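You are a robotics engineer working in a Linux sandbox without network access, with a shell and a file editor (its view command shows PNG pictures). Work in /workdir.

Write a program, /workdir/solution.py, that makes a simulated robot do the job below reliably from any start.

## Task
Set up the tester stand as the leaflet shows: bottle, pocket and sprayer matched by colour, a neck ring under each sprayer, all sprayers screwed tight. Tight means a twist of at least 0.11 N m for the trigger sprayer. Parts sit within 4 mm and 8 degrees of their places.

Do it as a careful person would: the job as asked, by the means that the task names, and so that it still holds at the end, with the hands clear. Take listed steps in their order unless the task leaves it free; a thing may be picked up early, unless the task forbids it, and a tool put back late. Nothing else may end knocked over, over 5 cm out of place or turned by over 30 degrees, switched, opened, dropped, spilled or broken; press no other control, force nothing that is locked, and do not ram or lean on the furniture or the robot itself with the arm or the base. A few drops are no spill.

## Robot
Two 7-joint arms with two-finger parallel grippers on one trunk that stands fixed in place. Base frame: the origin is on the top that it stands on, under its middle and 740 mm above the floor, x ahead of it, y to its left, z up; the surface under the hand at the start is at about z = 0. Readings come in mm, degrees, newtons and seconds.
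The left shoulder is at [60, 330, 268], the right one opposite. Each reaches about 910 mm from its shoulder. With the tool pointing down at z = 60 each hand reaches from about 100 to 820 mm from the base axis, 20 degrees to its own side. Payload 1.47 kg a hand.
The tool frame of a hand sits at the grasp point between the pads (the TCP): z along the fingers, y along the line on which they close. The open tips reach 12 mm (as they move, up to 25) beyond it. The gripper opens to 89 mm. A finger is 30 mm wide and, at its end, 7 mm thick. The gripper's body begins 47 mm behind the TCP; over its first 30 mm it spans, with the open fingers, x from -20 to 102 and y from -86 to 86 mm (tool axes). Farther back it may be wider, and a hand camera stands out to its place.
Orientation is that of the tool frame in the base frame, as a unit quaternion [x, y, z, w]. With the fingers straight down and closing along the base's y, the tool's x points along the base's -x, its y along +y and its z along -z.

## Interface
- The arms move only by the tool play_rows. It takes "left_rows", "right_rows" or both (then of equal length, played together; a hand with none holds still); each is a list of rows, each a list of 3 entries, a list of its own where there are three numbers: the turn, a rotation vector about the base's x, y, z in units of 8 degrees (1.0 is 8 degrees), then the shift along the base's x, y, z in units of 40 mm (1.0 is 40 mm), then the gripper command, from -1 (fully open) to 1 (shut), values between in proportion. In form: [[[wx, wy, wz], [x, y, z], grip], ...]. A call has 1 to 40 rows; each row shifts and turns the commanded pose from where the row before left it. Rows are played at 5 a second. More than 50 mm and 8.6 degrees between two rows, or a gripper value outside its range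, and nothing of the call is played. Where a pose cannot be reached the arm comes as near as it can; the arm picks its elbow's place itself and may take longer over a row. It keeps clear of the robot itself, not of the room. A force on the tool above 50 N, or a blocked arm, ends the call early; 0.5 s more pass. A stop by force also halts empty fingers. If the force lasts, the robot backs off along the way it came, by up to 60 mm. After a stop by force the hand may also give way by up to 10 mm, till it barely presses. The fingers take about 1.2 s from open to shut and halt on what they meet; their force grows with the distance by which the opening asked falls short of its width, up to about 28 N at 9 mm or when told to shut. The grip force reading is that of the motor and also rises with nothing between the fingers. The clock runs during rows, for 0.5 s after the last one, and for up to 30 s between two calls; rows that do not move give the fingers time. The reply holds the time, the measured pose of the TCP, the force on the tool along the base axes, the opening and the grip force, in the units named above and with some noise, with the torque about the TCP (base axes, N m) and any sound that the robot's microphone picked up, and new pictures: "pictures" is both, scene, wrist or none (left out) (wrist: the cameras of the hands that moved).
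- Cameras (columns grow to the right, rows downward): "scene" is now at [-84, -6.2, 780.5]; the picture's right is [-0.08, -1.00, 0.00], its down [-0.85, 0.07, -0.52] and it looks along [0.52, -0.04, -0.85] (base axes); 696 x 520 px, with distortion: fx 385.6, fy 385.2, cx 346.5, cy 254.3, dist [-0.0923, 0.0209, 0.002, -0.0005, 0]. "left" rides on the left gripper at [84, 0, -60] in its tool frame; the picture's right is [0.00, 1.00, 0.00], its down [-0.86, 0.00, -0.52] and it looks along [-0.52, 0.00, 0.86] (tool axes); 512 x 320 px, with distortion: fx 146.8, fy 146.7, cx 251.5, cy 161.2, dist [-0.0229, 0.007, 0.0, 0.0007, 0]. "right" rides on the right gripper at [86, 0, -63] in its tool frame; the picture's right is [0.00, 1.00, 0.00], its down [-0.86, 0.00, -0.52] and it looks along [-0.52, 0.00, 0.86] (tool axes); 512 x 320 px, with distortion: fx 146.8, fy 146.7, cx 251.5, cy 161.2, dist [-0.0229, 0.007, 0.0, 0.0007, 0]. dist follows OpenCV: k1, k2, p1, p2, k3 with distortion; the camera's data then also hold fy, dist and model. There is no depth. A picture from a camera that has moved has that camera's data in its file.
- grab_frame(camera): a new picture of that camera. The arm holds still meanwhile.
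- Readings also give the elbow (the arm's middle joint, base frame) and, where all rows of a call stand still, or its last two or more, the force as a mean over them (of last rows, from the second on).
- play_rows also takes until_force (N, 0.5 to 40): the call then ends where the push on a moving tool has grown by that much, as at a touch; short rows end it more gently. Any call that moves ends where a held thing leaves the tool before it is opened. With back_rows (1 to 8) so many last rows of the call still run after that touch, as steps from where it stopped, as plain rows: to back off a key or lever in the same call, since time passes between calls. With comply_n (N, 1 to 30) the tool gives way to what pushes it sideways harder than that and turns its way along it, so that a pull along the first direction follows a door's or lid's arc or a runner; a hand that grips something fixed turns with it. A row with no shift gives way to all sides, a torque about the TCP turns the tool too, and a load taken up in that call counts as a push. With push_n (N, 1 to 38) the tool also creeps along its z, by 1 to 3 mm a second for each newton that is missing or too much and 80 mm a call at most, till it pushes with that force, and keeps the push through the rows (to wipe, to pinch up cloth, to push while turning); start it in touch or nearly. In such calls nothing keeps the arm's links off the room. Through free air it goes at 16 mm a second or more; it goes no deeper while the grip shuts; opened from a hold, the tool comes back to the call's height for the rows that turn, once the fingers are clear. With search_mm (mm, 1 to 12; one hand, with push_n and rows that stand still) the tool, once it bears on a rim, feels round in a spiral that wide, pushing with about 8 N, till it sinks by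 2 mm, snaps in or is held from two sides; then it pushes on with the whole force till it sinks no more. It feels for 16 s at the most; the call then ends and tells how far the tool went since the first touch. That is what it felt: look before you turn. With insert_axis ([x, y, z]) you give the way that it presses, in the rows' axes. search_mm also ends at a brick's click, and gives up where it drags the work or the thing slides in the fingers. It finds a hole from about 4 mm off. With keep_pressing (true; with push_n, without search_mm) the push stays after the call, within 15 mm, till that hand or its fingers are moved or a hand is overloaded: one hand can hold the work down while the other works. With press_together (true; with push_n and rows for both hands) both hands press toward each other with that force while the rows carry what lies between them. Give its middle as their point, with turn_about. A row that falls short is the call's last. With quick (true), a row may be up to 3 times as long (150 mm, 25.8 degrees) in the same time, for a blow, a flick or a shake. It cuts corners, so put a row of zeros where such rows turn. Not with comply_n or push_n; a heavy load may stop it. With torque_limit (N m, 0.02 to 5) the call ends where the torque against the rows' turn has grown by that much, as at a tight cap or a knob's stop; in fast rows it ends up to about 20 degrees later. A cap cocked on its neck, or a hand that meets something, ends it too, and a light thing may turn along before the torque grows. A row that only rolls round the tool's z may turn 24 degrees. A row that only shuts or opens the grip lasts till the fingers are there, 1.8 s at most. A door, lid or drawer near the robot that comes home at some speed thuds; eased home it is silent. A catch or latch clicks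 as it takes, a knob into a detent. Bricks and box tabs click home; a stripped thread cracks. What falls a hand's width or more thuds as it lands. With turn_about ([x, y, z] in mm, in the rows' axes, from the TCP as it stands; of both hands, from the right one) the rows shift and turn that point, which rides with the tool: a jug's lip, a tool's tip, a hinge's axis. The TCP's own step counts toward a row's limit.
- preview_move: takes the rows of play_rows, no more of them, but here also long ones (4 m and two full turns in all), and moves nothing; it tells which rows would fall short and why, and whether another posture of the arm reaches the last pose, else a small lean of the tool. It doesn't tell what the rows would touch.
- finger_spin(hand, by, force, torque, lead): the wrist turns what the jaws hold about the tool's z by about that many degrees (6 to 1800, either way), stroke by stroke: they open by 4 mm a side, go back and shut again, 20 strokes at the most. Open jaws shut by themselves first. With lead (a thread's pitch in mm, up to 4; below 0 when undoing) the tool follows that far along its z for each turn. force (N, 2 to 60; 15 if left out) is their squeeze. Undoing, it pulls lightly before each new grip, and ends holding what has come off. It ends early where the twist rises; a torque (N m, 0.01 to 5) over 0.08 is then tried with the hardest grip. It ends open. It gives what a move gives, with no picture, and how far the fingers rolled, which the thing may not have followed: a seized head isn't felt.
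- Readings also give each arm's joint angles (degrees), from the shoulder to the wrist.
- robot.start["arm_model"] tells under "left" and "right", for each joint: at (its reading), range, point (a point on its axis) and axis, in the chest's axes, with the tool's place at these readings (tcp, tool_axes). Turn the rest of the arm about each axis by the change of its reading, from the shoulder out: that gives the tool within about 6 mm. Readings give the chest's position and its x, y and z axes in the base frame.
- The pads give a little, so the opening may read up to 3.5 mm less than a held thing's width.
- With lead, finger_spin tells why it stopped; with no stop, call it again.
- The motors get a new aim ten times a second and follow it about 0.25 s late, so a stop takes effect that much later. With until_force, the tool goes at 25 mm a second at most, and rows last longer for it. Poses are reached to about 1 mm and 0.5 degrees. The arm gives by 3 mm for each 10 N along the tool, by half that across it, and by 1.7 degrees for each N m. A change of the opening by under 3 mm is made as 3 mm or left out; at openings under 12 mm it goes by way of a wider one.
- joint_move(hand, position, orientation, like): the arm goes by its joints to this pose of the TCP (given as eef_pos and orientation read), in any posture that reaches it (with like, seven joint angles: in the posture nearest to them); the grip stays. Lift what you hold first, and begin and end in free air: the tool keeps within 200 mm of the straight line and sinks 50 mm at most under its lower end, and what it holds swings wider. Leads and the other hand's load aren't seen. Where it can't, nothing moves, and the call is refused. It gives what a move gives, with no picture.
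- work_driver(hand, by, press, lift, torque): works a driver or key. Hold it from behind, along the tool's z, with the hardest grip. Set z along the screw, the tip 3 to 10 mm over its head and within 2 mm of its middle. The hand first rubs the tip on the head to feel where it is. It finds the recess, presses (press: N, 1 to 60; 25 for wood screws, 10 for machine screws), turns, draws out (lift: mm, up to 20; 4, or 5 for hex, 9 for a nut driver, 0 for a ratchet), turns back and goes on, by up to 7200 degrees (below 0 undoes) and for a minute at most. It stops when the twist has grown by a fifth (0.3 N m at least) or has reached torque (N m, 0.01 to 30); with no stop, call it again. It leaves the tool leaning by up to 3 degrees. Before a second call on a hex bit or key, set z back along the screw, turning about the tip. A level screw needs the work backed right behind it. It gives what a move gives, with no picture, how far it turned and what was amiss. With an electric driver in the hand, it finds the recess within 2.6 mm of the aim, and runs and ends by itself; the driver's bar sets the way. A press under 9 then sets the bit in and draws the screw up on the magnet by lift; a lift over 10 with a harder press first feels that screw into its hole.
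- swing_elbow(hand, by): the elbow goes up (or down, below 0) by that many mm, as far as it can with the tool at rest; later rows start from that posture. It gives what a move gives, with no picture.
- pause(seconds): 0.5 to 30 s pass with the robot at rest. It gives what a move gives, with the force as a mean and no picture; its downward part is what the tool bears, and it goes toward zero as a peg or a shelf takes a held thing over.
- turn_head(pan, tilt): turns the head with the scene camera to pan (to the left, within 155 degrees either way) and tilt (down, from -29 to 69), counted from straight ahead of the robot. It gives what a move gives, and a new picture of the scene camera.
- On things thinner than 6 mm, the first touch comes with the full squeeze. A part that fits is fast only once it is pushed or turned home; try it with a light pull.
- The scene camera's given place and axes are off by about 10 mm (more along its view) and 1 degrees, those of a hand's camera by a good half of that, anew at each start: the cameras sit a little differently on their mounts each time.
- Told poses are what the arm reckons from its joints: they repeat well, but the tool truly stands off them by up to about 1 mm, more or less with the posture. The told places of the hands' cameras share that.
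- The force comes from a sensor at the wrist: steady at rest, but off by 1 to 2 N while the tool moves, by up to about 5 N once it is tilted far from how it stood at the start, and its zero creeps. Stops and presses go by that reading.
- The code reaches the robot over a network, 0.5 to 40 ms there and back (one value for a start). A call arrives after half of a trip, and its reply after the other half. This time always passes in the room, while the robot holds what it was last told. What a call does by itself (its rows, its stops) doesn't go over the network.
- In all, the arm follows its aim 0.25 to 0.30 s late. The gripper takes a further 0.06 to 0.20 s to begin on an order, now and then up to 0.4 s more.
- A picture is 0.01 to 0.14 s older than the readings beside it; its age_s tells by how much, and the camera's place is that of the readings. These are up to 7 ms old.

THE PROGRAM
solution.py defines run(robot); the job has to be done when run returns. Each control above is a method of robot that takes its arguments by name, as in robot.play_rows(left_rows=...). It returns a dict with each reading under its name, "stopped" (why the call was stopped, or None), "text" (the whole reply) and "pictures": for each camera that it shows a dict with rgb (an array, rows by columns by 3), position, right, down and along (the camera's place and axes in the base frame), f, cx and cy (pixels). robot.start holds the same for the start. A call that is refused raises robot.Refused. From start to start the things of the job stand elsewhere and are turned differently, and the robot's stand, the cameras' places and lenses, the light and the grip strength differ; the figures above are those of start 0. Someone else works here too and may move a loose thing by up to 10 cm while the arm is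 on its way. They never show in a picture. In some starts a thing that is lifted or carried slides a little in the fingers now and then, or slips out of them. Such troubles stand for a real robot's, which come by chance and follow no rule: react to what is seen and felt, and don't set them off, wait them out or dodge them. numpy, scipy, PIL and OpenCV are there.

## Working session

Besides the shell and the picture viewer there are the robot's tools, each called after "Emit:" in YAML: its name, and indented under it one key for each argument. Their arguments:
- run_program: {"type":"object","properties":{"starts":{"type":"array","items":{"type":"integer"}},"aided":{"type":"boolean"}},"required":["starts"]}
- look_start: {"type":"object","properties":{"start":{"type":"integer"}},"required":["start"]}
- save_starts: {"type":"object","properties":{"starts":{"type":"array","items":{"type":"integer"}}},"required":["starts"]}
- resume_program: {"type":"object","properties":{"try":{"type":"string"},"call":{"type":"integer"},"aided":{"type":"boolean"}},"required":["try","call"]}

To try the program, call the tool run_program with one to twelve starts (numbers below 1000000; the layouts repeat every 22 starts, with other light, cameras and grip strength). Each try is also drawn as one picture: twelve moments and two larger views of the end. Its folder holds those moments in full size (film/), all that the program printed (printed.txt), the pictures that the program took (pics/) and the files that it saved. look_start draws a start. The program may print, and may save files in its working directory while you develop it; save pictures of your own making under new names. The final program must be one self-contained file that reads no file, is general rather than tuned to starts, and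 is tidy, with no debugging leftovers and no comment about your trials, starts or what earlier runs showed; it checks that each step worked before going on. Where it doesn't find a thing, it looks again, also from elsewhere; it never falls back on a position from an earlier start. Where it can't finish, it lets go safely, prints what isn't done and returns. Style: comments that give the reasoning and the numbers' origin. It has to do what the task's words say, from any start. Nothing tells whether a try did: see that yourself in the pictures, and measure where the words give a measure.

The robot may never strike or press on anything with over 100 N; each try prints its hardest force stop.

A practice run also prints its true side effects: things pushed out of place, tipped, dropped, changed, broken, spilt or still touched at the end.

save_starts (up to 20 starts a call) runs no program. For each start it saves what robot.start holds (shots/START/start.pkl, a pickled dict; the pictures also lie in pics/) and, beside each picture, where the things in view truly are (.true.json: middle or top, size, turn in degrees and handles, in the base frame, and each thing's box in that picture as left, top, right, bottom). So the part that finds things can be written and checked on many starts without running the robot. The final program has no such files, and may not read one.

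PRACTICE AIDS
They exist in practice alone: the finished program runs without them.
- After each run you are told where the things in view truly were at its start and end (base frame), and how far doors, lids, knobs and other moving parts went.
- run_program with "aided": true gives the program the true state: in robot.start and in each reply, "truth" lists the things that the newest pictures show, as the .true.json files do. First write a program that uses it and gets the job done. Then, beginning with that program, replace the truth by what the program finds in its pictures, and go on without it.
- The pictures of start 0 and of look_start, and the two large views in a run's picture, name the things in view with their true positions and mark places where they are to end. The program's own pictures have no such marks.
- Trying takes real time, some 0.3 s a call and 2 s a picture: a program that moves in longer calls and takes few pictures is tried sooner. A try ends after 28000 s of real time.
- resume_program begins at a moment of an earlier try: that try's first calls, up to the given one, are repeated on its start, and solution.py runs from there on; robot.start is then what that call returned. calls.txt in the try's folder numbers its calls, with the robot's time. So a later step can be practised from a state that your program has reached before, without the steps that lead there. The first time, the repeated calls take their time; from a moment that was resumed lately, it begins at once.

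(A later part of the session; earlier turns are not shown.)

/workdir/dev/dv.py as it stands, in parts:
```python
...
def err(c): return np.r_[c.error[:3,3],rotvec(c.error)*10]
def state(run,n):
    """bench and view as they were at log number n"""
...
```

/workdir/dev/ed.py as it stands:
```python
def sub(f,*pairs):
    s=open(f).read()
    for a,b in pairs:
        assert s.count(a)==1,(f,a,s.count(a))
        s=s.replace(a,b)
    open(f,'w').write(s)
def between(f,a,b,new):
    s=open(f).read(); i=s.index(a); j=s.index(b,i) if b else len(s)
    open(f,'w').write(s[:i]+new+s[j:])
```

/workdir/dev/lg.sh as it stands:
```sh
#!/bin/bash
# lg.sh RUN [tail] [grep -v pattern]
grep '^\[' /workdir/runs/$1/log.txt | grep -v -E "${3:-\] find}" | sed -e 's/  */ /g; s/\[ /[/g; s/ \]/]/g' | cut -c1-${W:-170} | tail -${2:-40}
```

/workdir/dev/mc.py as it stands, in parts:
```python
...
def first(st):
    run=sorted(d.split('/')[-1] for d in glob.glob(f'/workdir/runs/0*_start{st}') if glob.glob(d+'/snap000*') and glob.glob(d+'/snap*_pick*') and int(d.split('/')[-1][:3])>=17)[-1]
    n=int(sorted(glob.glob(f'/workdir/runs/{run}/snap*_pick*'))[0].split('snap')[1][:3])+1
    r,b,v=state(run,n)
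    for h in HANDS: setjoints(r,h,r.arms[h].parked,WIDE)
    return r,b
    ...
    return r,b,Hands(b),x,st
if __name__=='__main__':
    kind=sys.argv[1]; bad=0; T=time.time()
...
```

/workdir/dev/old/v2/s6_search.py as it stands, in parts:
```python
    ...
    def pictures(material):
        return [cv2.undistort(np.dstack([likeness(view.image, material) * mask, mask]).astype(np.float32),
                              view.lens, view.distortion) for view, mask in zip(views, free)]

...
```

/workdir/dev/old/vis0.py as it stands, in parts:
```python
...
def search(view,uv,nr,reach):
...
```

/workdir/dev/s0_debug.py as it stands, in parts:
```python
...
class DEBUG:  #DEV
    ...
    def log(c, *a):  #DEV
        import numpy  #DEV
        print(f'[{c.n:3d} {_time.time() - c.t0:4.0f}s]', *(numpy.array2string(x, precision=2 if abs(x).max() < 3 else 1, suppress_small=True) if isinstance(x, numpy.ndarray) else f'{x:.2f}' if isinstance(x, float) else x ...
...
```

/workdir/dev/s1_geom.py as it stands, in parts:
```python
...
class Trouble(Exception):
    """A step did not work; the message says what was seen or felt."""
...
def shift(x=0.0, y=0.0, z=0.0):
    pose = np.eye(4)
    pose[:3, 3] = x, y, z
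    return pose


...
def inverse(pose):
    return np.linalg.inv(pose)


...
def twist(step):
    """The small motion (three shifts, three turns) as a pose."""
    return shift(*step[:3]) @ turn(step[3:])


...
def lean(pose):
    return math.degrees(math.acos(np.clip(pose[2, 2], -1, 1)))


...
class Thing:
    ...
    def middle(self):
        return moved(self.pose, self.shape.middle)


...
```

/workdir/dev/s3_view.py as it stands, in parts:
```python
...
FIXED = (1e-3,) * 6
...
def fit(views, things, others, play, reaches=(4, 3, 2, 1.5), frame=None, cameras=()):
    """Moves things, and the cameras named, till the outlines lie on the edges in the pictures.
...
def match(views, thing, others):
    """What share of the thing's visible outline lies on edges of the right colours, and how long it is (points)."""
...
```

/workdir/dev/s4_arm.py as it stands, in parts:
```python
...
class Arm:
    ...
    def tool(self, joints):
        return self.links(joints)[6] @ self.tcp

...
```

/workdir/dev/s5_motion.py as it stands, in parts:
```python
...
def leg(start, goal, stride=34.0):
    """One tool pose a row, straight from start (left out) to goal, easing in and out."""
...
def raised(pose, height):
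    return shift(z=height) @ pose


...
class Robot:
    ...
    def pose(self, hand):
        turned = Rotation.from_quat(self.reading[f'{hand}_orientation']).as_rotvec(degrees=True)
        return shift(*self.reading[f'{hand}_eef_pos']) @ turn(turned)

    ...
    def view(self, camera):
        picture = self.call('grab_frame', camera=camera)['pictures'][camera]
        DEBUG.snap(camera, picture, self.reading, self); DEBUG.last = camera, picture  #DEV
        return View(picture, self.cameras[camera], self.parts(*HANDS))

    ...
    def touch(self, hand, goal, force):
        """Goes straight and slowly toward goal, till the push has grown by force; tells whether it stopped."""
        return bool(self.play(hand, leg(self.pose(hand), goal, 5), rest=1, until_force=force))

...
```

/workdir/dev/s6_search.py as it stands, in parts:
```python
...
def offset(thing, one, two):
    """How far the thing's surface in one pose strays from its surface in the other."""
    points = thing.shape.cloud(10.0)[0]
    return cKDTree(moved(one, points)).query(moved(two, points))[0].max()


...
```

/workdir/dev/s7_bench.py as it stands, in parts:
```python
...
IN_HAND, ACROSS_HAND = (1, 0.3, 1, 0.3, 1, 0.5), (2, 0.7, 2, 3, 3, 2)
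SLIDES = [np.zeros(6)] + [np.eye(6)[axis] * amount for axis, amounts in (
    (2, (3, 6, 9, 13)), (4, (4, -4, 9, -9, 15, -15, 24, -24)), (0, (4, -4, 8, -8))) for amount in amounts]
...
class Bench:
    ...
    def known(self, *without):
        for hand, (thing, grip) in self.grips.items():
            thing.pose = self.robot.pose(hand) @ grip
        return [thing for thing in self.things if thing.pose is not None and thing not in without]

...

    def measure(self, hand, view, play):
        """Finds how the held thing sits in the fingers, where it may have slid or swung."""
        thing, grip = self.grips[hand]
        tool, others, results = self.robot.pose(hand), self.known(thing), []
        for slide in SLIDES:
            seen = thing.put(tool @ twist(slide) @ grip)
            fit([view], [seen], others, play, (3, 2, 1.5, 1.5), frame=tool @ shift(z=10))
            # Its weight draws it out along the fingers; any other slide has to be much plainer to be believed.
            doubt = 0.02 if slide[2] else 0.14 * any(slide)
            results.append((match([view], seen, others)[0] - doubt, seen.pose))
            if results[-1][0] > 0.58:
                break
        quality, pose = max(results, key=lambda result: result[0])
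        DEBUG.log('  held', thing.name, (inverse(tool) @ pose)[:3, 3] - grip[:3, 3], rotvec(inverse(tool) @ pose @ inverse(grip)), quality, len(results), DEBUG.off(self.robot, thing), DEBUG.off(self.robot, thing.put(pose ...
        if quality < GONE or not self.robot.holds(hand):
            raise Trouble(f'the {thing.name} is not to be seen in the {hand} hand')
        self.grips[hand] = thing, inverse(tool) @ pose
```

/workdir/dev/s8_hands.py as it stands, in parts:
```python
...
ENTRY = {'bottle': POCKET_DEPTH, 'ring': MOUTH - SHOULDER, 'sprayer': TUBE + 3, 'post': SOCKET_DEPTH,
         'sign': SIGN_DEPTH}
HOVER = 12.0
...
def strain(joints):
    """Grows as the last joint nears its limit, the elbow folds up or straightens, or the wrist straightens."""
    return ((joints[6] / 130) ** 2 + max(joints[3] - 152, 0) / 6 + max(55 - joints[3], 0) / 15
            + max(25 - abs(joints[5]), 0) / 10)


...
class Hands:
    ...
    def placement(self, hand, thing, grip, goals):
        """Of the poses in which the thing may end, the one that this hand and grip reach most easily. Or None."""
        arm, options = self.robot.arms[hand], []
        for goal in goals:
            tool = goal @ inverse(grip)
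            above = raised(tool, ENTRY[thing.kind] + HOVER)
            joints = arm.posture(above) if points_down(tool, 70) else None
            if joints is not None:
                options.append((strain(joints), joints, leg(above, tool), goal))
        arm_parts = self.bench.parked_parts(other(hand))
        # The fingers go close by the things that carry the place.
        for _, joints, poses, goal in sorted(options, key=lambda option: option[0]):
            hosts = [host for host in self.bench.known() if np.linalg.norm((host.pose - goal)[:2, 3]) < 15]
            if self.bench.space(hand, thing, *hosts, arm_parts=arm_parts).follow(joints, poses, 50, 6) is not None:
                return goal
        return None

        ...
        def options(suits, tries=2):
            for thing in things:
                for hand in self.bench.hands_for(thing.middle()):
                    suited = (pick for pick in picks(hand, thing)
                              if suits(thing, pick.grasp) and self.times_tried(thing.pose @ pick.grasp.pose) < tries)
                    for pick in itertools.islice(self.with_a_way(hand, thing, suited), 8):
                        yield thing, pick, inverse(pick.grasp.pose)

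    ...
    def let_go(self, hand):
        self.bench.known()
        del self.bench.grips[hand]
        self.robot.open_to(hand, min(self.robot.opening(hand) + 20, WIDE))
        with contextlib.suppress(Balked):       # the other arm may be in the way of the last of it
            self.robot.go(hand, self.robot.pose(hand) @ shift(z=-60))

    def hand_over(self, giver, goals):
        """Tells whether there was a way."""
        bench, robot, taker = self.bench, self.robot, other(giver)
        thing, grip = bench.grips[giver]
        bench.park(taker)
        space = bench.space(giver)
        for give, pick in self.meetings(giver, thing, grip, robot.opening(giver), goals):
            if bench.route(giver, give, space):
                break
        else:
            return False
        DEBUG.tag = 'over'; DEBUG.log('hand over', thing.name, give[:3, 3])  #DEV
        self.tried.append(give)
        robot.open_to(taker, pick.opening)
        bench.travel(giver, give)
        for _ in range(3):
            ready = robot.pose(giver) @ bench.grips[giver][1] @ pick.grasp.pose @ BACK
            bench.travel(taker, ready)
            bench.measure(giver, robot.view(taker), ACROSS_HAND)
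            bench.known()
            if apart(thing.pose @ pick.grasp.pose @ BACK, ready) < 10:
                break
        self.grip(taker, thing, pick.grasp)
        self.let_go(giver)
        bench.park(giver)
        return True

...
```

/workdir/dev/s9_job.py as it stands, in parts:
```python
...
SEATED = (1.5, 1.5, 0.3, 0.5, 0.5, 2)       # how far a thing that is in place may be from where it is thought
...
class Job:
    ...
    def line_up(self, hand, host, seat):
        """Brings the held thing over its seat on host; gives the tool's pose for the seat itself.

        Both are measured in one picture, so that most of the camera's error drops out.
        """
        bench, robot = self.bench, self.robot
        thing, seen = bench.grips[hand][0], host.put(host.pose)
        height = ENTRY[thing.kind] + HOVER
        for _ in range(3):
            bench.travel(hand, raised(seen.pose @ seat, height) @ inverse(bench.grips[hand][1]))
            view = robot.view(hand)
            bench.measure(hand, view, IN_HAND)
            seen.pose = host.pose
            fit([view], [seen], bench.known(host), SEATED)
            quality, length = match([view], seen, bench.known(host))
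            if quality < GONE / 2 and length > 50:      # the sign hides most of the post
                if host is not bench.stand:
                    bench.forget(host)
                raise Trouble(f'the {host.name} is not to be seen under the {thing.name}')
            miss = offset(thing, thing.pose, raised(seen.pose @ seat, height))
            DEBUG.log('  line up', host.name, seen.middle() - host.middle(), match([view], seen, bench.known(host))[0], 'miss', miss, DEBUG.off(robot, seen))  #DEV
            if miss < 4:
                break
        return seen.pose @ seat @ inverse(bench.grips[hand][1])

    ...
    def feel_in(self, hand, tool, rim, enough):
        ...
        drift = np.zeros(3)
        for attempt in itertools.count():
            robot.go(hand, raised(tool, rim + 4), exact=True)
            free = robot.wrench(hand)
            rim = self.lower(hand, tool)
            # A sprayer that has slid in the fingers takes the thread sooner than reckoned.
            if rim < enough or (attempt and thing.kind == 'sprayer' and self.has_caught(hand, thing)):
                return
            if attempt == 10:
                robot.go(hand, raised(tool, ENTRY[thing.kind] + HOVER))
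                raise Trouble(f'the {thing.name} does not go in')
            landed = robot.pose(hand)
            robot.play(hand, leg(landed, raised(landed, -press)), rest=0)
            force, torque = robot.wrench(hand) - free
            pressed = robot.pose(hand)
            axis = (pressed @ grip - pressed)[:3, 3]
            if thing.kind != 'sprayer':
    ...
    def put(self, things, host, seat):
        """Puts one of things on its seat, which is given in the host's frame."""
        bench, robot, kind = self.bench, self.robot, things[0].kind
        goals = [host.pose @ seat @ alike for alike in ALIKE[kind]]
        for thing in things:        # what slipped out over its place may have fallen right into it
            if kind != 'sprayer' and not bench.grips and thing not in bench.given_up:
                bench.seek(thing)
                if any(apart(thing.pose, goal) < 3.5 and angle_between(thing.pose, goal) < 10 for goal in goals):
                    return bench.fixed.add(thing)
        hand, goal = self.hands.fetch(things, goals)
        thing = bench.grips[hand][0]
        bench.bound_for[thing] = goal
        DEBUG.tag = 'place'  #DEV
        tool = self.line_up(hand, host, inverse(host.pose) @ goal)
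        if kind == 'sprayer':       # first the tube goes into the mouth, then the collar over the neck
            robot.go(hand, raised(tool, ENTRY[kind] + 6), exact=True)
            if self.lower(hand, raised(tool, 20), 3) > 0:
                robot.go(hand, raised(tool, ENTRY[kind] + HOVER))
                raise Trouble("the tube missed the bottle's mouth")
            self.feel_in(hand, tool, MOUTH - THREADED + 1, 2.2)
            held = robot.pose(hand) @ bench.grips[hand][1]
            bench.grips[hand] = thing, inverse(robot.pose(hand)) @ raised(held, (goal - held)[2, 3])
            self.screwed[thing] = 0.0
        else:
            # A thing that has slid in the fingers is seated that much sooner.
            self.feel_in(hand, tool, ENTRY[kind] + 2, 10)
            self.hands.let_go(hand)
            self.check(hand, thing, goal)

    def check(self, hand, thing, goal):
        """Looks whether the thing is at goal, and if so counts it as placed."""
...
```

View /tmp/a.png

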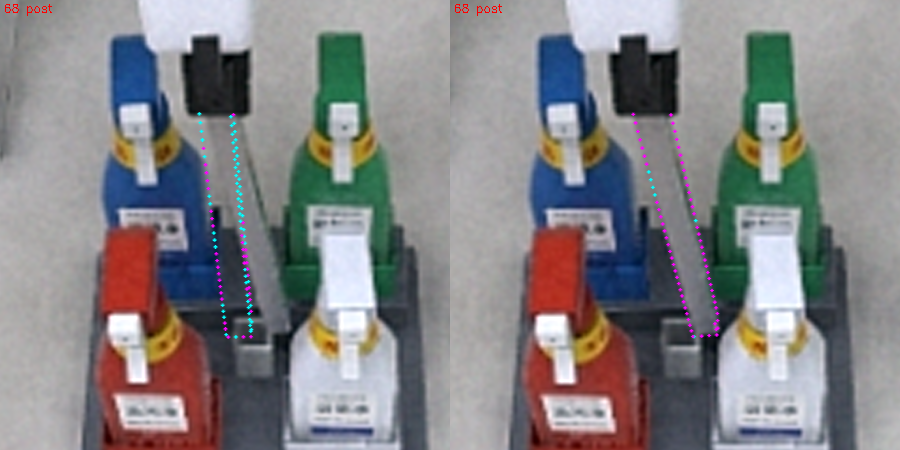

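```bash
cd /workdir/dev; export OMP_NUM_THREADS=1; python - <<'E'
from ed import *
sub('s7_bench.py',
('''    def measure(self, hand, view, play):
        """Finds how the held thing sits in the fingers, where it may have slid or swung."""
        thing, grip = self.grips[hand]
''','''    def measure(self, hand, camera, play):
        """Finds how the held thing sits in the fingers, where it may have slid or swung. Gives the pictures."""
        thing, grip = self.grips[hand]
        # The post swings in line with the hand's camera, and so is better seen from the head.
        views = [self.robot.view(name) for name in ([camera, 'scene'] if thing.kind == 'post' else [camera])]
'''),
("fit([view], [seen], others, play, (3, 2, 1.5, 1.5), frame","fit(views, [seen], others, play, (3, 2, 1.5, 1.5), frame"),
("results.append((match([view], seen, others)[0] - doubt","results.append((match(views, seen, others)[0] - doubt"),
("        self.grips[hand] = thing, inverse(tool) @ pose\n","        self.grips[hand], thing.pose = (thing, inverse(tool) @ pose), pose\n        return views\n"))
sub('s8_hands.py',
("""            bench.measure(giver, robot.view(taker), ACROSS_HAND)
            bench.known()
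""","""            bench.measure(giver, taker, ACROSS_HAND)
"""),
("""                options.append((strain(joints), joints, leg(above, tool), goal))
""","""                # The post is best held so that it swings across the head camera's view.
                options.append((strain(joints) + 3 * abs(tool[0, 0]) * (thing.kind == 'post'), joints, leg(above, tool), goal))
"""))
sub('s9_job.py',
("""            view = robot.view(hand)
            bench.measure(hand, view, IN_HAND)
            seen.pose = host.pose
            fit([view], [seen], bench.known(host), SEATED)
            quality, length = match([view], seen, bench.known(host))
""","""            views, seen.pose = bench.measure(hand, hand, IN_HAND), host.pose
            fit(views, [seen], bench.known(host), SEATED)
            quality, length = match(views, seen, bench.known(host))
"""),
("match([view], seen, bench.known(host))[0], 'miss'","quality, 'miss'"),
("if attempt == 10:","if attempt == (3 if thing.kind == 'post' else 10):      # pressing swings the post in the fingers"),
("""            self.hands.let_go(hand)
            self.check(hand, thing, goal)
""","""            if kind == 'post':      # beside its socket it goes as deep, and would fall over
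                bench.measure(hand, hand, IN_HAND)
                if offset(thing, thing.pose, goal) > 12:
                    robot.touch(hand, raised(robot.pose(hand), ENTRY[kind] + HOVER), 8)
                    raise Trouble('the post went down beside its socket')
            self.hands.let_go(hand)
            self.check(hand, thing, goal)
"""))
E
grep -n -A6 '^def offset' s?_*.py; W=150 ./lg.sh 028_start17 400 | awk '/pick white spr/{c++} c>=1' | grep -v -E 'caught|lowered|stroke|tighten' | head -24;  python build.py resume 028_start16 65
```

```text
s6_search.py:97:def offset(thing, one, two):
s6_search.py-98-    """How far the thing's surface in one pose strays from its surface in the other."""
s6_search.py-99-    points = thing.shape.cloud(10.0)[0]
s6_search.py-100-    return cKDTree(moved(one, points)).query(moved(two, points))[0].max()
s6_search.py-101-
s6_search.py-102-
s6_search.py-103-def resting(shape, up):
[39 482s] pick white sprayer right [430.3 -21. 176.3] tilt 0 48 0.00
[40 489s] see white sprayer [4.2 0.4 -0.] 0.54 off [4.1 -0.5 -0.5]
[40 495s] gripped white sprayer 25.90 [0. -0.1 0.4] [0.62 0.15 0.05]
[41 511s] held white sprayer [-2.05 -0.13 -0.87] [0.09 -0.89 -0.19] 0.59 1 off [3.8 -0.9 -0.1] off [1.3 -0.6 0.9]
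[41 511s] line up white bottle [0.26 0.02 -0.] 0.78 miss 5.66 off [-0. 0.5 -0.2]
[42 514s] held white sprayer [-0.42 0.2 0.1] [-0.03 0.05 -0.07] 0.53 17 off [1.4 -0. 0.7] off [1. -0.2 0.6]
[42 514s] line up white bottle [-0.15 -0.22 0.] 0.77 miss 0.28 off [-0.4 0.3 -0.2]
[42 541s] pressed [1.1 1.1 5.3] [0.1 -0.8 7.3] [-0.11 0.03 -0.01] side [-4.3 -9.3 0.] -0.01 0
[43 565s] pressed [0.8 1.4 5.5] [-0.1 -0.9 7.9] [-0.2 0.04 0.] side [-3.8 -19.2 0.] 0.00 0
[44 587s] pressed [1.2 1.3 5.5] [-1.1 -2.5 11.8] [0.05 0.08 0.01] side [-0.9 14.6 0.] -0.01 0
[45 613s] pressed [0.7 1.7 5.3] [-0.6 -1.7 10.2] [0. 0.11 0.01] side [-6.6 8.6 0.] -0.01 0
[46 637s] pressed [1. 1.5 5.3] [-0.7 -1.4 7.2] [-0.15 0.01 -0.01] side [4.4 -10.8 0.] 0.01 0
[47 663s] pressed [1.5 1.3 5.1] [-1.5 -2.1 12.3] [-0.12 0.01 0.01] side [6.7 -0.8 0.] 0.02 0
[48 687s] pressed [0.9 1.2 5.2] [-0.4 -1.7 8.2] [-0.1 0.04 0.] side [-1.13 -1.45 0.] -0.00 0
[49 711s] pressed [0.4 2.1 5.4] [-1. -2.4 12.2] [0.04 0.04 0.01] side [1.6 13.2 0.] -0.00 0
[50 736s] pressed [0.4 0.4 5.2] [-1.4 -1.9 11.3] [0.11 0.06 0.02] side [2.3 18.5 0.] -0.01 0
[51 761s] pressed [0.5 1.3 5.] [-0.5 -1.2 12.1] [-0.18 0.04 -0.01] side [-0.6 -10.4 0.] -0.01 0
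[52 781s] TROUBLE the white sprayer tight on its bottle - the white sprayer does not go in t 684.30
[54 787s] held white sprayer [-0.75 -0.05 0.04] [0.02 0.06 -0.07] 0.65 1 off [1.1 0.1 0.3] off [0.4 0.2 0.2]
[54 787s] line up white bottle [0.61 0.87 -0.] 0.78 miss 2.01 off [-0.7 0.3 -0.2]
[54 810s] pressed [0.3 1.1 5.1] [-0.1 -0.9 7.2] [-0.15 -0.03 0.01] side [6.1 -13.9 0.] 0.02 0
[55 835s] pressed [0.36 0.81 0.29] [-0.5 -1.4 6.9] [-0.31 0.3 0.01] side [-37.5 -34.9 0.] -0.03 0
[55 856s] engaged [341.9 190.2 163.5] -4.02 0.00
[56 1005s] placed white sprayer [0.62 0.63 -0.] [-0.1 0.13 0.24] 0.63 off [0.2 -1.2 -0.4] t 873.00
resume at call ['826']
2122 lines
```

```bash
cd /workdir/dev; python - <<'E'
import glob,re,collections
S=collections.defaultdict(list)
for f in sorted(glob.glob('../runs/02[1-8]*/log.txt')):
    if '025' in f: continue
    n=0
    for l in open(f):
        if ' pressed ' in l: n+=1
        m=re.search(r'\] placed (?:\w+ )?(bottle|ring|sprayer|post|sign)',l)
        if m: S[m.group(1)].append(n); n=0
for k,v in S.items(): print(k,len(v),sorted(collections.Counter(v).items()))
E
```

```text
bottle 64 [(0, 55), (1, 5), (2, 1), (3, 1), (4, 2)]
ring 62 [(0, 62)]
sprayer 59 [(0, 22), (1, 21), (2, 7), (3, 2), (4, 2), (5, 1), (9, 2), (10, 1), (12, 1)]
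post 14 [(0, 13), (10, 1)]
sign 13 [(0, 11), (3, 1), (13, 1)]
```

Emit:
resume_program:
  try: "028_start16"
  call: 826
  aided: true

```text
start 16: the program ran to its end; ended at 1680 s after 161 calls; force stops 0; side effects: none; picture: runs/029_start16/film.png
truly, at the start (base frame, mm): spray bottle middle [352.0, 191.0, 80.0], turned -171.0 degrees; neck ring middle [334.0, -124.0, 9.0], turned 127.0 degrees; spray bottle middle [495.0, 407.0, 80.0], turned -1.0 degrees; neck ring middle [320.0, -236.0, 9.0], turned -75.0 degrees; spray bottle middle [466.0, 319.0, 80.0], turned -130.0 degrees; neck ring middle [118.0, -236.0, 9.0], turned 11.0 degrees; spray bottle middle [239.0, 337.0, 80.0], turned -1.0 degrees; neck ring middle [304.0, -402.0, 9.0], turned -10.0 degrees; square post middle [249.0, 150.0, 8.0], turned -103.0 degrees; tester sign middle [454.0, 470.0, 45.0], turned -179.0 degrees; trigger sprayer middle [422.0, -280.0, 96.0], turned -90.0 degrees; trigger sprayer middle [422.0, -160.0, 96.0], turned -90.0 degrees; trigger sprayer middle [409.0, -358.0, 18.0], turned -135.0 degrees; trigger sprayer middle [422.0, -220.0, 96.0], turned -90.0 degrees
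truly, at the end (base frame, mm): spray bottle middle [458.0, 108.0, 118.0], turned -93.0 degrees; neck ring middle [459.0, 109.0, 173.0], turned 74.0 degrees; spray bottle middle [458.0, -8.0, 118.0], turned -93.0 degrees; neck ring middle [459.0, -9.0, 173.0], turned -149.0 degrees; spray bottle middle [342.0, 108.0, 88.0], turned -93.0 degrees; neck ring middle [343.0, 107.0, 143.0], turned 15.0 degrees; spray bottle middle [342.0, -8.0, 88.0], turned -93.0 degrees; neck ring middle [343.0, -8.0, 143.0], turned 41.0 degrees; square post middle [400.0, 50.0, 133.0], turned -90.0 degrees; tester sign middle [400.0, 51.0, 283.0], turned 90.0 degrees; trigger sprayer middle [450.0, 108.0, 158.0], turned -85.0 degrees; trigger sprayer middle [450.0, -8.0, 158.0], turned -90.0 degrees; trigger sprayer middle [334.0, 107.0, 128.0], turned -90.0 degrees; trigger sprayer middle [334.0, -9.0, 128.0], turned -87.0 degrees
```

```bash
cd /workdir/dev; W=170 ./lg.sh 029_start16 400 | head -30
```

```text
[65 1412s] pick post left [246.7 108.8 32.] tilt 25 38 2.54
[66 1416s] see post [-1.11 -2.31 -0.] 0.64 off [-0.6 -3.1 -0.]
[66 1422s] gripped post 16.00 [0.2 0.8 0.5] [-0.02 -0.17 0.24]
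[66 1424s] way out [-11.3 4.1 0.]
[66 1433s] hand over post [244.1 73.1 292.4]
[68 1451s] held post [1.6 0.1 7.3] [0.65 0.62 -0.75] 0.75 2 off [-0.6 1.7 -1.4] off [-3.1 -3.5 -6.]
[68 1459s] gripped post 16.00 [-1.2 0.1 -0.1] [0.11 0.3 -0.13]
[70 1479s] held post [-0.57 0.51 0.01] [-0.2 -0.52 0.04] 0.59 1 off [-0.1 -3. -0.7] off [0.4 -3.6 -0.7]
[70 1479s] line up stand [-0.29 0.18 -0.08] 0.79 miss 2.52 
[70 1486s] lowered [0.7 1. 35.] [-0.7 0.1 0.1]
[70 1490s] pressed [0.8 1.2 35.] [-0.9 -0. 7.5] [-0.04 0.07 -0.01] side [17.9 -4.8 0.] -0.01 0
[70 1499s] lowered [0.2 0.3 34.8] [-0.7 0.3 0.3]
[70 1504s] pressed [0.5 0.5 34.7] [-0.7 0.2 7.6] [-0.05 0.08 -0.] side [11. -13.4 0.] 0.00 0
[70 1513s] lowered [0.4 -0.8 34.4] [-1. 0.4 0.6]
[70 1517s] pressed [0.8 0.9 34.6] [-0.7 0.1 7.3] [-0.04 0.13 -0.01] side [5.5 -12.6 0.] -0.00 0
[70 1526s] lowered [-0.2 0.3 35.1] [-0.8 0.2 0.4]
[70 1527s] TROUBLE the post in its socket - the post does not go in t 1580.20
[73 1535s] held post [-0.9 0.1 5.4] [-0. -0.31 0.03] 0.54 17 off [0.6 0.4 -0.9] off [0.6 -0.5 -6.2]
[73 1535s] line up stand [-0.13 0.18 -0.09] 0.78 miss 5.36 
[75 1540s] held post [-2.03 -0.12 -0.2] [0.08 -0.98 0.01] 0.56 17 off [0.1 -0.6 -6.7] off [-0. -2.6 -6.6]
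[75 1540s] line up stand [-0.11 0.11 -0.13] 0.80 miss 4.33 
[77 1544s] held post [-1.09 0.14 -0.22] [-0.03 -0.68 0.02] 0.60 1 off [-0.1 -2.6 -6.7] off [0. -3.7 -6.5]
[77 1544s] line up stand [-0.11 0.16 -0.11] 0.81 miss 2.81 
[77 1553s] lowered [0.4 0.1 5.2] [-1. 0.4 -1.2]
[79 1554s] held post [2.26 0.37 -0.53] [-0.14 0.84 0.03] 0.65 1 off [-0.1 -4.7 -5.9] off [0.3 -2.5 -5.3]
[80 1558s] placed post [0.18 0.76 -0.02] [-0.15 0.1 0.28] 0.73 off [0.4 0.3 -0.] t 1604.30
[80 1558s] pick sign left [454.2 469.6 81.6] tilt 0 26.60 0.00
[81 1565s] see sign [0.94 -0.25 -0.] 0.80 
[81 1570s] gripped sign 4.80 [0.5 0.3 0.2] [0.4 0.07 0.7]
[82 1578s] held sign [0.82 -0.03 0.5] [-0.04 0.35 0.01] 0.71 1 
```

```bash
cd /workdir/dev; export OMP_NUM_THREADS=1; grep -n '^CAMERA_PLAY\|^FIXED\|^STANDING\|^EDGE_NOISE' -A1 s3_view.py; cat > t9.py <<'E'
from dv import *
def two(run,n):
    r,b,v=state(run,n); r1,b1,v1=state(run,n-1); return r,b,[v1,v]
def tp(): return [(t['centre'],t['tilt']) for t in DEBUG.truth if 'post' in t['name']]
if __name__=='__main__':
  # calibration from the survey's scene picture with the state at the first pick
  from mc import first
  r0,b0=first(16); r,b,v=state('028_start16',1); v.camera.error=r0.cameras['scene'].error.copy(); print('before',err(v.camera))
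  t=time.time(); K=b0.known(); P=[x.pose for x in K]; fit([v],K,[],FIXED,cameras=[v.camera]); E1=v.camera.error; print('survey',err(v.camera),time.time()-t)
  for n in (70,73,75,77,79):
    for mode in range(4):
        r,b,V=two('029_start16',n); th,grip=b.grips['right' if 'right' in b.grips else 'left']; h=V[0].cam; tool=r.pose(h)
        if mode>=1: V[1].camera.error=E1
        if mode==2: fit(V[1:],list(b.fixed),[th],FIXED,cameras=[V[1].camera]); n==70 and print('now',err(V[1].camera))
        W=V[:1] if mode==3 else V; res=[]
        for sl in SLIDES[:9]+[-SLIDES[2]]:
            s=th.put(tool@twist(sl)@grip); fit(W,[s],b.known(th),IN_HAND,(3,2,1.5,1.5),frame=tool@shift(z=10)); res.append((match(W,s,b.known(th))[0],s))
        q,s=max(res,key=lambda a:a[0]); print(n,mode,'%.2f'%q,s.middle()-tp()[0][0],'lean %.1f'%lean(s.pose),tp()[0][1])
E
python t9.py
```

```text
171:STANDING = (30, 30, 1e-3, 1e-3, 1e-3, 20)
172-LYING = (30, 30, 1.5, 3, 3, 20)
173:FIXED = (1e-3,) * 6
174:CAMERA_PLAY = (10, 10, 10, 1, 1, 1)
175-# Neighbouring edge points share their errors, so each counts as if it were this uncertain (px).
176:EDGE_NOISE = 1.5
177-
before [-2.6 11.3  5.2  2.4  3.  -6.4]
survey [-9.1 -2.8  2.4 -6.8  7.1 -7.3] 0.6662900447845459
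70 0 0.62 [ 0.4 -3.4  4.9] lean 179.5 177
70 1 0.60 [ 0.4 -3.2  4.9] lean 179.6 177
now [-10.2  -4.4   1.6  -7.9   7.7  -7.2]
70 2 0.60 [ 0.4 -3.   4.9] lean 179.7 177
70 3 0.70 [ 0.4 -1.7 -6.3] lean 179.2 177
73 0 0.57 [ 0.7 -4.  -0.8] lean 177.4 175
73 1 0.55 [ 0.6 -0.3 -6.2] lean 179.7 175
73 2 0.55 [ 0.7 -3.7 -0.8] lean 177.5 175
73 3 0.67 [ 0.6  1.2 -6.2] lean 179.5 175
75 0 0.59 [-0.1 -4.6 -6.3] lean 177.9 176
75 1 0.55 [-0.1 -2.5 -6.6] lean 179.1 176
75 2 0.56 [-0.  -2.6 -6.6] lean 179.1 176
75 3 0.66 [ -0.   -0.4 -19.7] lean 179.6 176
77 0 0.60 [ 0.  -3.7 -6.5] lean 179.3 177
77 1 0.59 [ -0.   -2.8 -19.7] lean 179.6 177
77 2 0.59 [ -0.   -2.6 -19.6] lean 179.6 177
77 3 0.71 [-0.  -1.3 -6.6] lean 179.2 177
79 0 0.65 [ 0.3 -2.5 -5.3] lean 179.2 178
79 1 0.63 [ 0.3 -2.5 -5.3] lean 179.1 178
79 2 0.60 [ 0.3 -2.3 -5.3] lean 179.0 178
79 3 0.64 [ 0.3 -3.8 -5.6] lean 179.5 178
```

```bash
cd /workdir/dev; wc -l s*.py; cat s3_view.py
```

```text
    41 s0_debug.py
   247 s1_geom.py
    64 s2_shapes.py
   232 s3_view.py
   136 s4_arm.py
   254 s5_motion.py
   106 s6_search.py
   307 s7_bench.py
   411 s8_hands.py
   324 s9_job.py
    18 show.py
  2140 total
from s1_geom import *  #DEV

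# ---------------------------------------------------------------- pictures

def features(colours):
    """Chromaticity, which shading leaves alone, and a little brightness for the grey things."""
    total = colours.sum(-1, keepdims=True)
    return np.concatenate([(colours - total / 3) / (total + 0.25), 0.06 * total], -1)


EXPECTED = features(np.array(list(LOOKS.values())))
FAR = 1e4


def hues(colours):
    """The clear colour that each of colours has, as a material; grey, white and black count as table."""
    vivid = [MATERIAL[name] for name in ('red', 'green', 'blue', 'yellow')]
    along = features(colours)[:, :3] @ unit(EXPECTED[vivid, :3]).T
    return np.where(along.max(1) > 0.09, np.take(vivid, along.argmax(1)), MATERIAL['table'])


class Camera:
    """Holds what a camera's told pose is off by, as a pose in the camera's own frame."""

    def __init__(self):
        self.error = np.eye(4)


class View:
    """One picture, with the parts of the robot that were about when it was taken."""

    def __init__(self, picture, camera, robot_parts):
        axes = np.array([picture['right'], picture['down'], picture['along']], float).T
        self.told = shift(*picture['position'])
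        self.told[:3, :3] = Rotation.from_matrix(axes).as_matrix()
        self.camera, self.robot_parts = camera, robot_parts
        self.lens = np.array([[picture['f'], 0, picture['cx']], [0, picture['fy'], picture['cy']], [0, 0, 1.0]])
        self.distortion = np.array(picture['dist'], float)
        self.size = np.array(picture['rgb'].shape[1::-1])
        self.mask = self.masked_at = None
        rgb = picture['rgb'].astype(np.float32)
        self.image = rgb / self.table_colour(rgb)
        # Most of a picture is smooth, so the smaller steps between pixels three apart are grain.
        smooth = cv2.blur(self.image, (1, 3))
        self.grain = np.percentile(np.linalg.norm(smooth[:, 3:] - smooth[:, :-3], axis=2), 25)

    @property
    def pose(self):
        return self.told @ self.camera.error

    @property
    def eye(self):
        return self.pose[:3, 3]

    def project(self, points):
        pose = self.pose
        local = (np.asarray(points, float) - pose[:3, 3]) @ pose[:3, :3]
        # Points behind the lens are pushed far out of the picture.
        x, y = (np.where(local[..., 2] > 1, np.clip(local[..., k] / np.maximum(local[..., 2], 1), -3, 3), 3)
                for k in (0, 1))
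        k1, k2, p1, p2, k3 = self.distortion
        r = x * x + y * y
        gain = 1 + r * (k1 + r * (k2 + r * k3))
        bent = np.stack([x * gain + 2 * p1 * x * y + p2 * (r + 2 * x * x),
                         y * gain + p1 * (r + 2 * y * y) + 2 * p2 * x * y], -1)
        return bent * self.lens.diagonal()[:2] + self.lens[:2, 2]

    def rays(self, pixels):
        flat = cv2.undistortPoints(np.asarray(pixels, float).reshape(-1, 1, 2), self.lens, self.distortion)
        return unit(np.c_[flat[:, 0], np.ones(len(flat))] @ self.pose[:3, :3].T)

    def depths(self, things):
        """How far off these things are at each pixel, with a rim of 2 px; worked out at every third pixel."""
        columns, rows = (np.arange(1, size + 1, 3) for size in self.size)
        rays = self.rays(np.stack(np.meshgrid(columns, rows), -1))
        depth = np.minimum(cast(self.eye, rays, things)[0], FAR).reshape(len(rows), -1)
        depth = cv2.erode(np.kron(depth, np.ones((3, 3))), np.ones((5, 5), np.uint8))
        return depth[:self.size[1], :self.size[0]]

    def robot_depths(self):
        """Worked out anew when the camera has been corrected by much."""
        if self.masked_at is None or np.abs(self.camera.error - self.masked_at).max() > 0.7:
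            self.masked_at, self.mask = self.camera.error, self.depths(self.robot_parts)
        return self.mask

    def unblocked(self, points, border=4):
        """Which points lie in the picture, and not behind the robot or right beside it."""
        pixels = self.project(points)
        u, v = np.clip(np.round(pixels), 0, self.size - 1).astype(int).T
        return (np.all((pixels >= border) & (pixels <= self.size - 1 - border), 1)
                & (self.robot_depths()[v, u] > np.linalg.norm(points - self.eye, axis=1) + 20))

    def table_colour(self, rgb):
        """The table fills most of the work area and is brighter than most of what lies on it."""
        grid = np.stack(np.meshgrid(np.arange(0, 620, 10.0), np.arange(-600, 700, 10.0), [0.0]), -1).reshape(-1, 3)
        u, v = self.project(grid[self.unblocked(grid)]).astype(int).T
        colours = rgb[v, u] if len(u) > 200 else rgb.reshape(-1, 3)
        low, high = np.percentile(colours.sum(1), (45, 85))
        return np.median(colours[(colours.sum(1) >= low) & (colours.sum(1) <= high)], 0)

    def outline(self, thing, others):
        """Visible points on the thing's edges where two materials meet, about 2 px apart.

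        Gives the points, their pixels, the edges' normals there and the colour step expected along those.
        """
        shape, eye = thing.shape, self.eye
        front = ((moved(inverse(thing.pose), eye) - shape.centres) * shape.normals).sum(1) > 0
        a, b = front[shape.edges[:, 2]], front[shape.edges[:, 3]]
        edges = shape.edges[(a != b) | (a & b & shape.creased)]
        start, end = (moved(thing.pose, shape.corners[edges[:, k]]) for k in (0, 1))
        length = np.minimum(np.linalg.norm(self.project(start) - self.project(end), axis=1), 200)
        total = np.cumsum(length)
        along = np.arange(1.0, total[-1] if len(total) else 0, 2.0)
        edge = np.searchsorted(total, along)
        points = end[edge] + (start[edge] - end[edge]) * ((total[edge] - along) / length[edge])[:, None]
        keep = self.unblocked(points)
        points, edge = points[keep], edge[keep]
        distance = np.linalg.norm(points - eye, axis=1)
        ray, direction = unit(points - eye), unit(end[edge] - start[edge])
        aside = unit(np.cross(ray, direction)) / self.lens[0, 0]
        depth, material = cast(eye, unit(np.vstack([ray, ray - aside, ray + aside])), [thing, *others])
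        material = material.reshape(3, -1)
        keep = ((depth[:len(ray)] > distance - 1.5) & (material[1] != material[2])
                & np.all(material[1:] < MATERIAL['print'], 0))
        pixels = self.project(points)
        tangent = unit(self.project(points + 0.1 * direction) - pixels)
        normal = np.c_[-tangent[:, 1], tangent[:, 0]]
        normal *= np.sign(((self.project(points + aside * distance[:, None]) - pixels) * normal).sum(1))[:, None]
        return points[keep], pixels[keep], normal[keep], (EXPECTED[material[2]] - EXPECTED[material[1]])[keep]

    def colours_agree(self, thing, others):
        """For the visible points of the thing's main material: whether the picture has the right hue there."""
        points, normals, materials = thing.shape.cloud(4.0)
        main = np.bincount(materials).argmax()
        points = moved(thing.pose, points)[(materials == main)
                                           & ((unit(moved(inverse(thing.pose), self.eye) - points) * normals).sum(1) > 0.4)]
        points = points[self.unblocked(points)][::1 + len(points) // 150]
        depth, material = cast(self.eye, unit(points - self.eye), [thing, *others])
        visible = (material == main) & (depth > np.linalg.norm(points - self.eye, axis=1) - 1.5)
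        u, v = np.round(self.project(points[visible])).astype(int).T
        return hues(self.image[v, u]) == hues(np.array(list(LOOKS.values()))[[main]])

    def find_edges(self, pixels, normal, expected, reach):
        """Along each normal, the offset of the likeliest edge within reach, and how much it is worth (0..1)."""
        offsets = np.arange(-reach - 1.5, reach + 1.6, 0.25)
        line = pixels[:, None] + normal[:, None] * offsets[:, None]
        profile = 0
        for step in (-1, 0, 1):
            spots = (line + step * normal[:, None, ::-1] * (1, -1)).astype(np.float32)
            profile += cv2.remap(self.image, spots, None, cv2.INTER_CUBIC, borderMode=cv2.BORDER_REPLICATE) / 3
        profile = np.maximum(profile, 0)
        slope = np.linalg.norm(profile[:, 8:-4] - profile[:, 4:-8], axis=2)
        change = features(profile[:, 12:]) - features(profile[:, :-12])
        # Shade and sheen wash colours out, so an edge of other colours than expected still counts for a part.
        agreement = np.clip((unit(change) * unit(expected)[:, None]).sum(2), 0.65, 1) ** 2
        # Pale things are lighter or darker than the table as the light falls, so any step will do.
        agreement[np.linalg.norm(expected, axis=1) < 0.04] = 0.7
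        offsets = offsets[6:-6]
        peak = np.zeros(slope.shape, bool)
        peak[:, 1:-1] = (slope[:, 1:-1] >= slope[:, :-2]) & (slope[:, 1:-1] > slope[:, 2:])
        score = peak * np.sqrt(slope) * agreement * np.exp(-(offsets / reach) ** 2)
        row, best = np.arange(len(score)), np.clip(score.argmax(1), 1, len(offsets) - 2)
        before, top, after = (slope[row, best + k] for k in (-1, 0, 1))
        fine = np.clip(0.5 * (before - after) / np.minimum(before - 2 * top + after, -1e-6), -1, 1)
        step = np.linalg.norm(profile[row, best + 12] - profile[row, best], axis=1)
        worth = ramp(step, 0.02 + 1.5 * self.grain, 0.09 + 3 * self.grain) * ramp(agreement[row, best], 0, 0.6)
        return offsets[best] + 0.25 * fine, worth * (score[row, best] > 0)


# How far a fit may move a thing: (mm along, degrees about) the axes of the frame that it is given in.
STANDING = (30, 30, 1e-3, 1e-3, 1e-3, 20)
LYING = (30, 30, 1.5, 3, 3, 20)
FIXED = (1e-3,) * 6
CAMERA_PLAY = (10, 10, 10, 1, 1, 1)
# Neighbouring edge points share their errors, so each counts as if it were this uncertain (px).
EDGE_NOISE = 1.5


def fit(views, things, others, play, reaches=(4, 3, 2, 1.5), frame=None, cameras=()):
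    """Moves things, and the cameras named, till the outlines lie on the edges in the pictures.

    The play is counted in frame, or else about each thing's middle. Each round looks for edges within
    one of reaches (px).
    """
    spread = np.concatenate([play] * len(things) + [CAMERA_PLAY] * len(cameras))
    moved_by, stiffness = np.zeros(len(spread)), np.diag(spread ** -2.0)
    for reach in reaches:
        frames = [shift(*thing.middle()) if frame is None else frame for thing in things]
        rates, offsets, worths = [np.zeros((0, len(spread)))], [[]], [[]]
        for view, (index, thing) in itertools.product(views, enumerate(things)):
            points, pixels, normal, expected = view.outline(thing, [*things[:index], *things[index + 1:], *others])
            if len(points) == 0:
                continue
            offset, worth = view.find_edges(pixels, normal, expected, reach)
            slope = np.stack([((view.project(points + 0.1 * axis) - pixels) * normal).sum(1) / 0.1
                              for axis in (X, Y, Z)], 1)
            rate = np.zeros((len(points), len(spread) // 6, 6))
            rate[:, index] = motion_rates(slope, points, frames[index])
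            if view.camera in cameras:
                rate[:, len(things) + cameras.index(view.camera)] = -motion_rates(slope, points, view.pose)
            rates.append(rate.reshape(len(points), -1))
            offsets.append(offset)
            worths.append(worth)
        rates, offsets, worths = np.vstack(rates), np.concatenate(offsets), np.concatenate(worths)
        step = np.zeros(len(spread))
        for softness in (1.0, 0.6, 0.4, 0.3, 0.3):     # edges that disagree with the rest lose their weight
            weight = worths / (1 + ((offsets - rates @ step) / (softness * reach)) ** 2) / EDGE_NOISE ** 2
            known = (rates.T * weight) @ rates + stiffness
            step = np.linalg.solve(known, (rates.T * weight) @ offsets - stiffness @ moved_by)
        moved_by += step
        step = step.reshape(-1, 6)
        for thing, axes, part in zip(things, frames, step):
            thing.pose = axes @ twist(part) @ inverse(axes) @ thing.pose
        for camera, part in zip(cameras, step[len(things):]):
            camera.error = camera.error @ twist(part)


def motion_rates(slope, points, frame):
    """How fast edges move in the picture as their points shift along and turn about the frame's axes."""
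    return np.c_[slope @ frame[:3, :3], np.radians(np.cross(points - frame[:3, 3], slope) @ frame[:3, :3])]


def match(views, thing, others):
    """What share of the thing's visible outline lies on edges of the right colours, and how long it is (points)."""
    good = [[]]
    for view in views:
        _, pixels, normal, expected = view.outline(thing, others)
        if len(pixels):
            offset, worth = view.find_edges(pixels, normal, expected, 2)
            good.append(worth * np.exp(-(offset / 1.2) ** 2))
    good, hue = np.concatenate(good), np.concatenate([[True], *(view.colours_agree(thing, others) for view in views)])
    return float(good.sum() / (len(good) + 10) * ramp(hue.mean(), 0.2, 0.7)), len(good)
```

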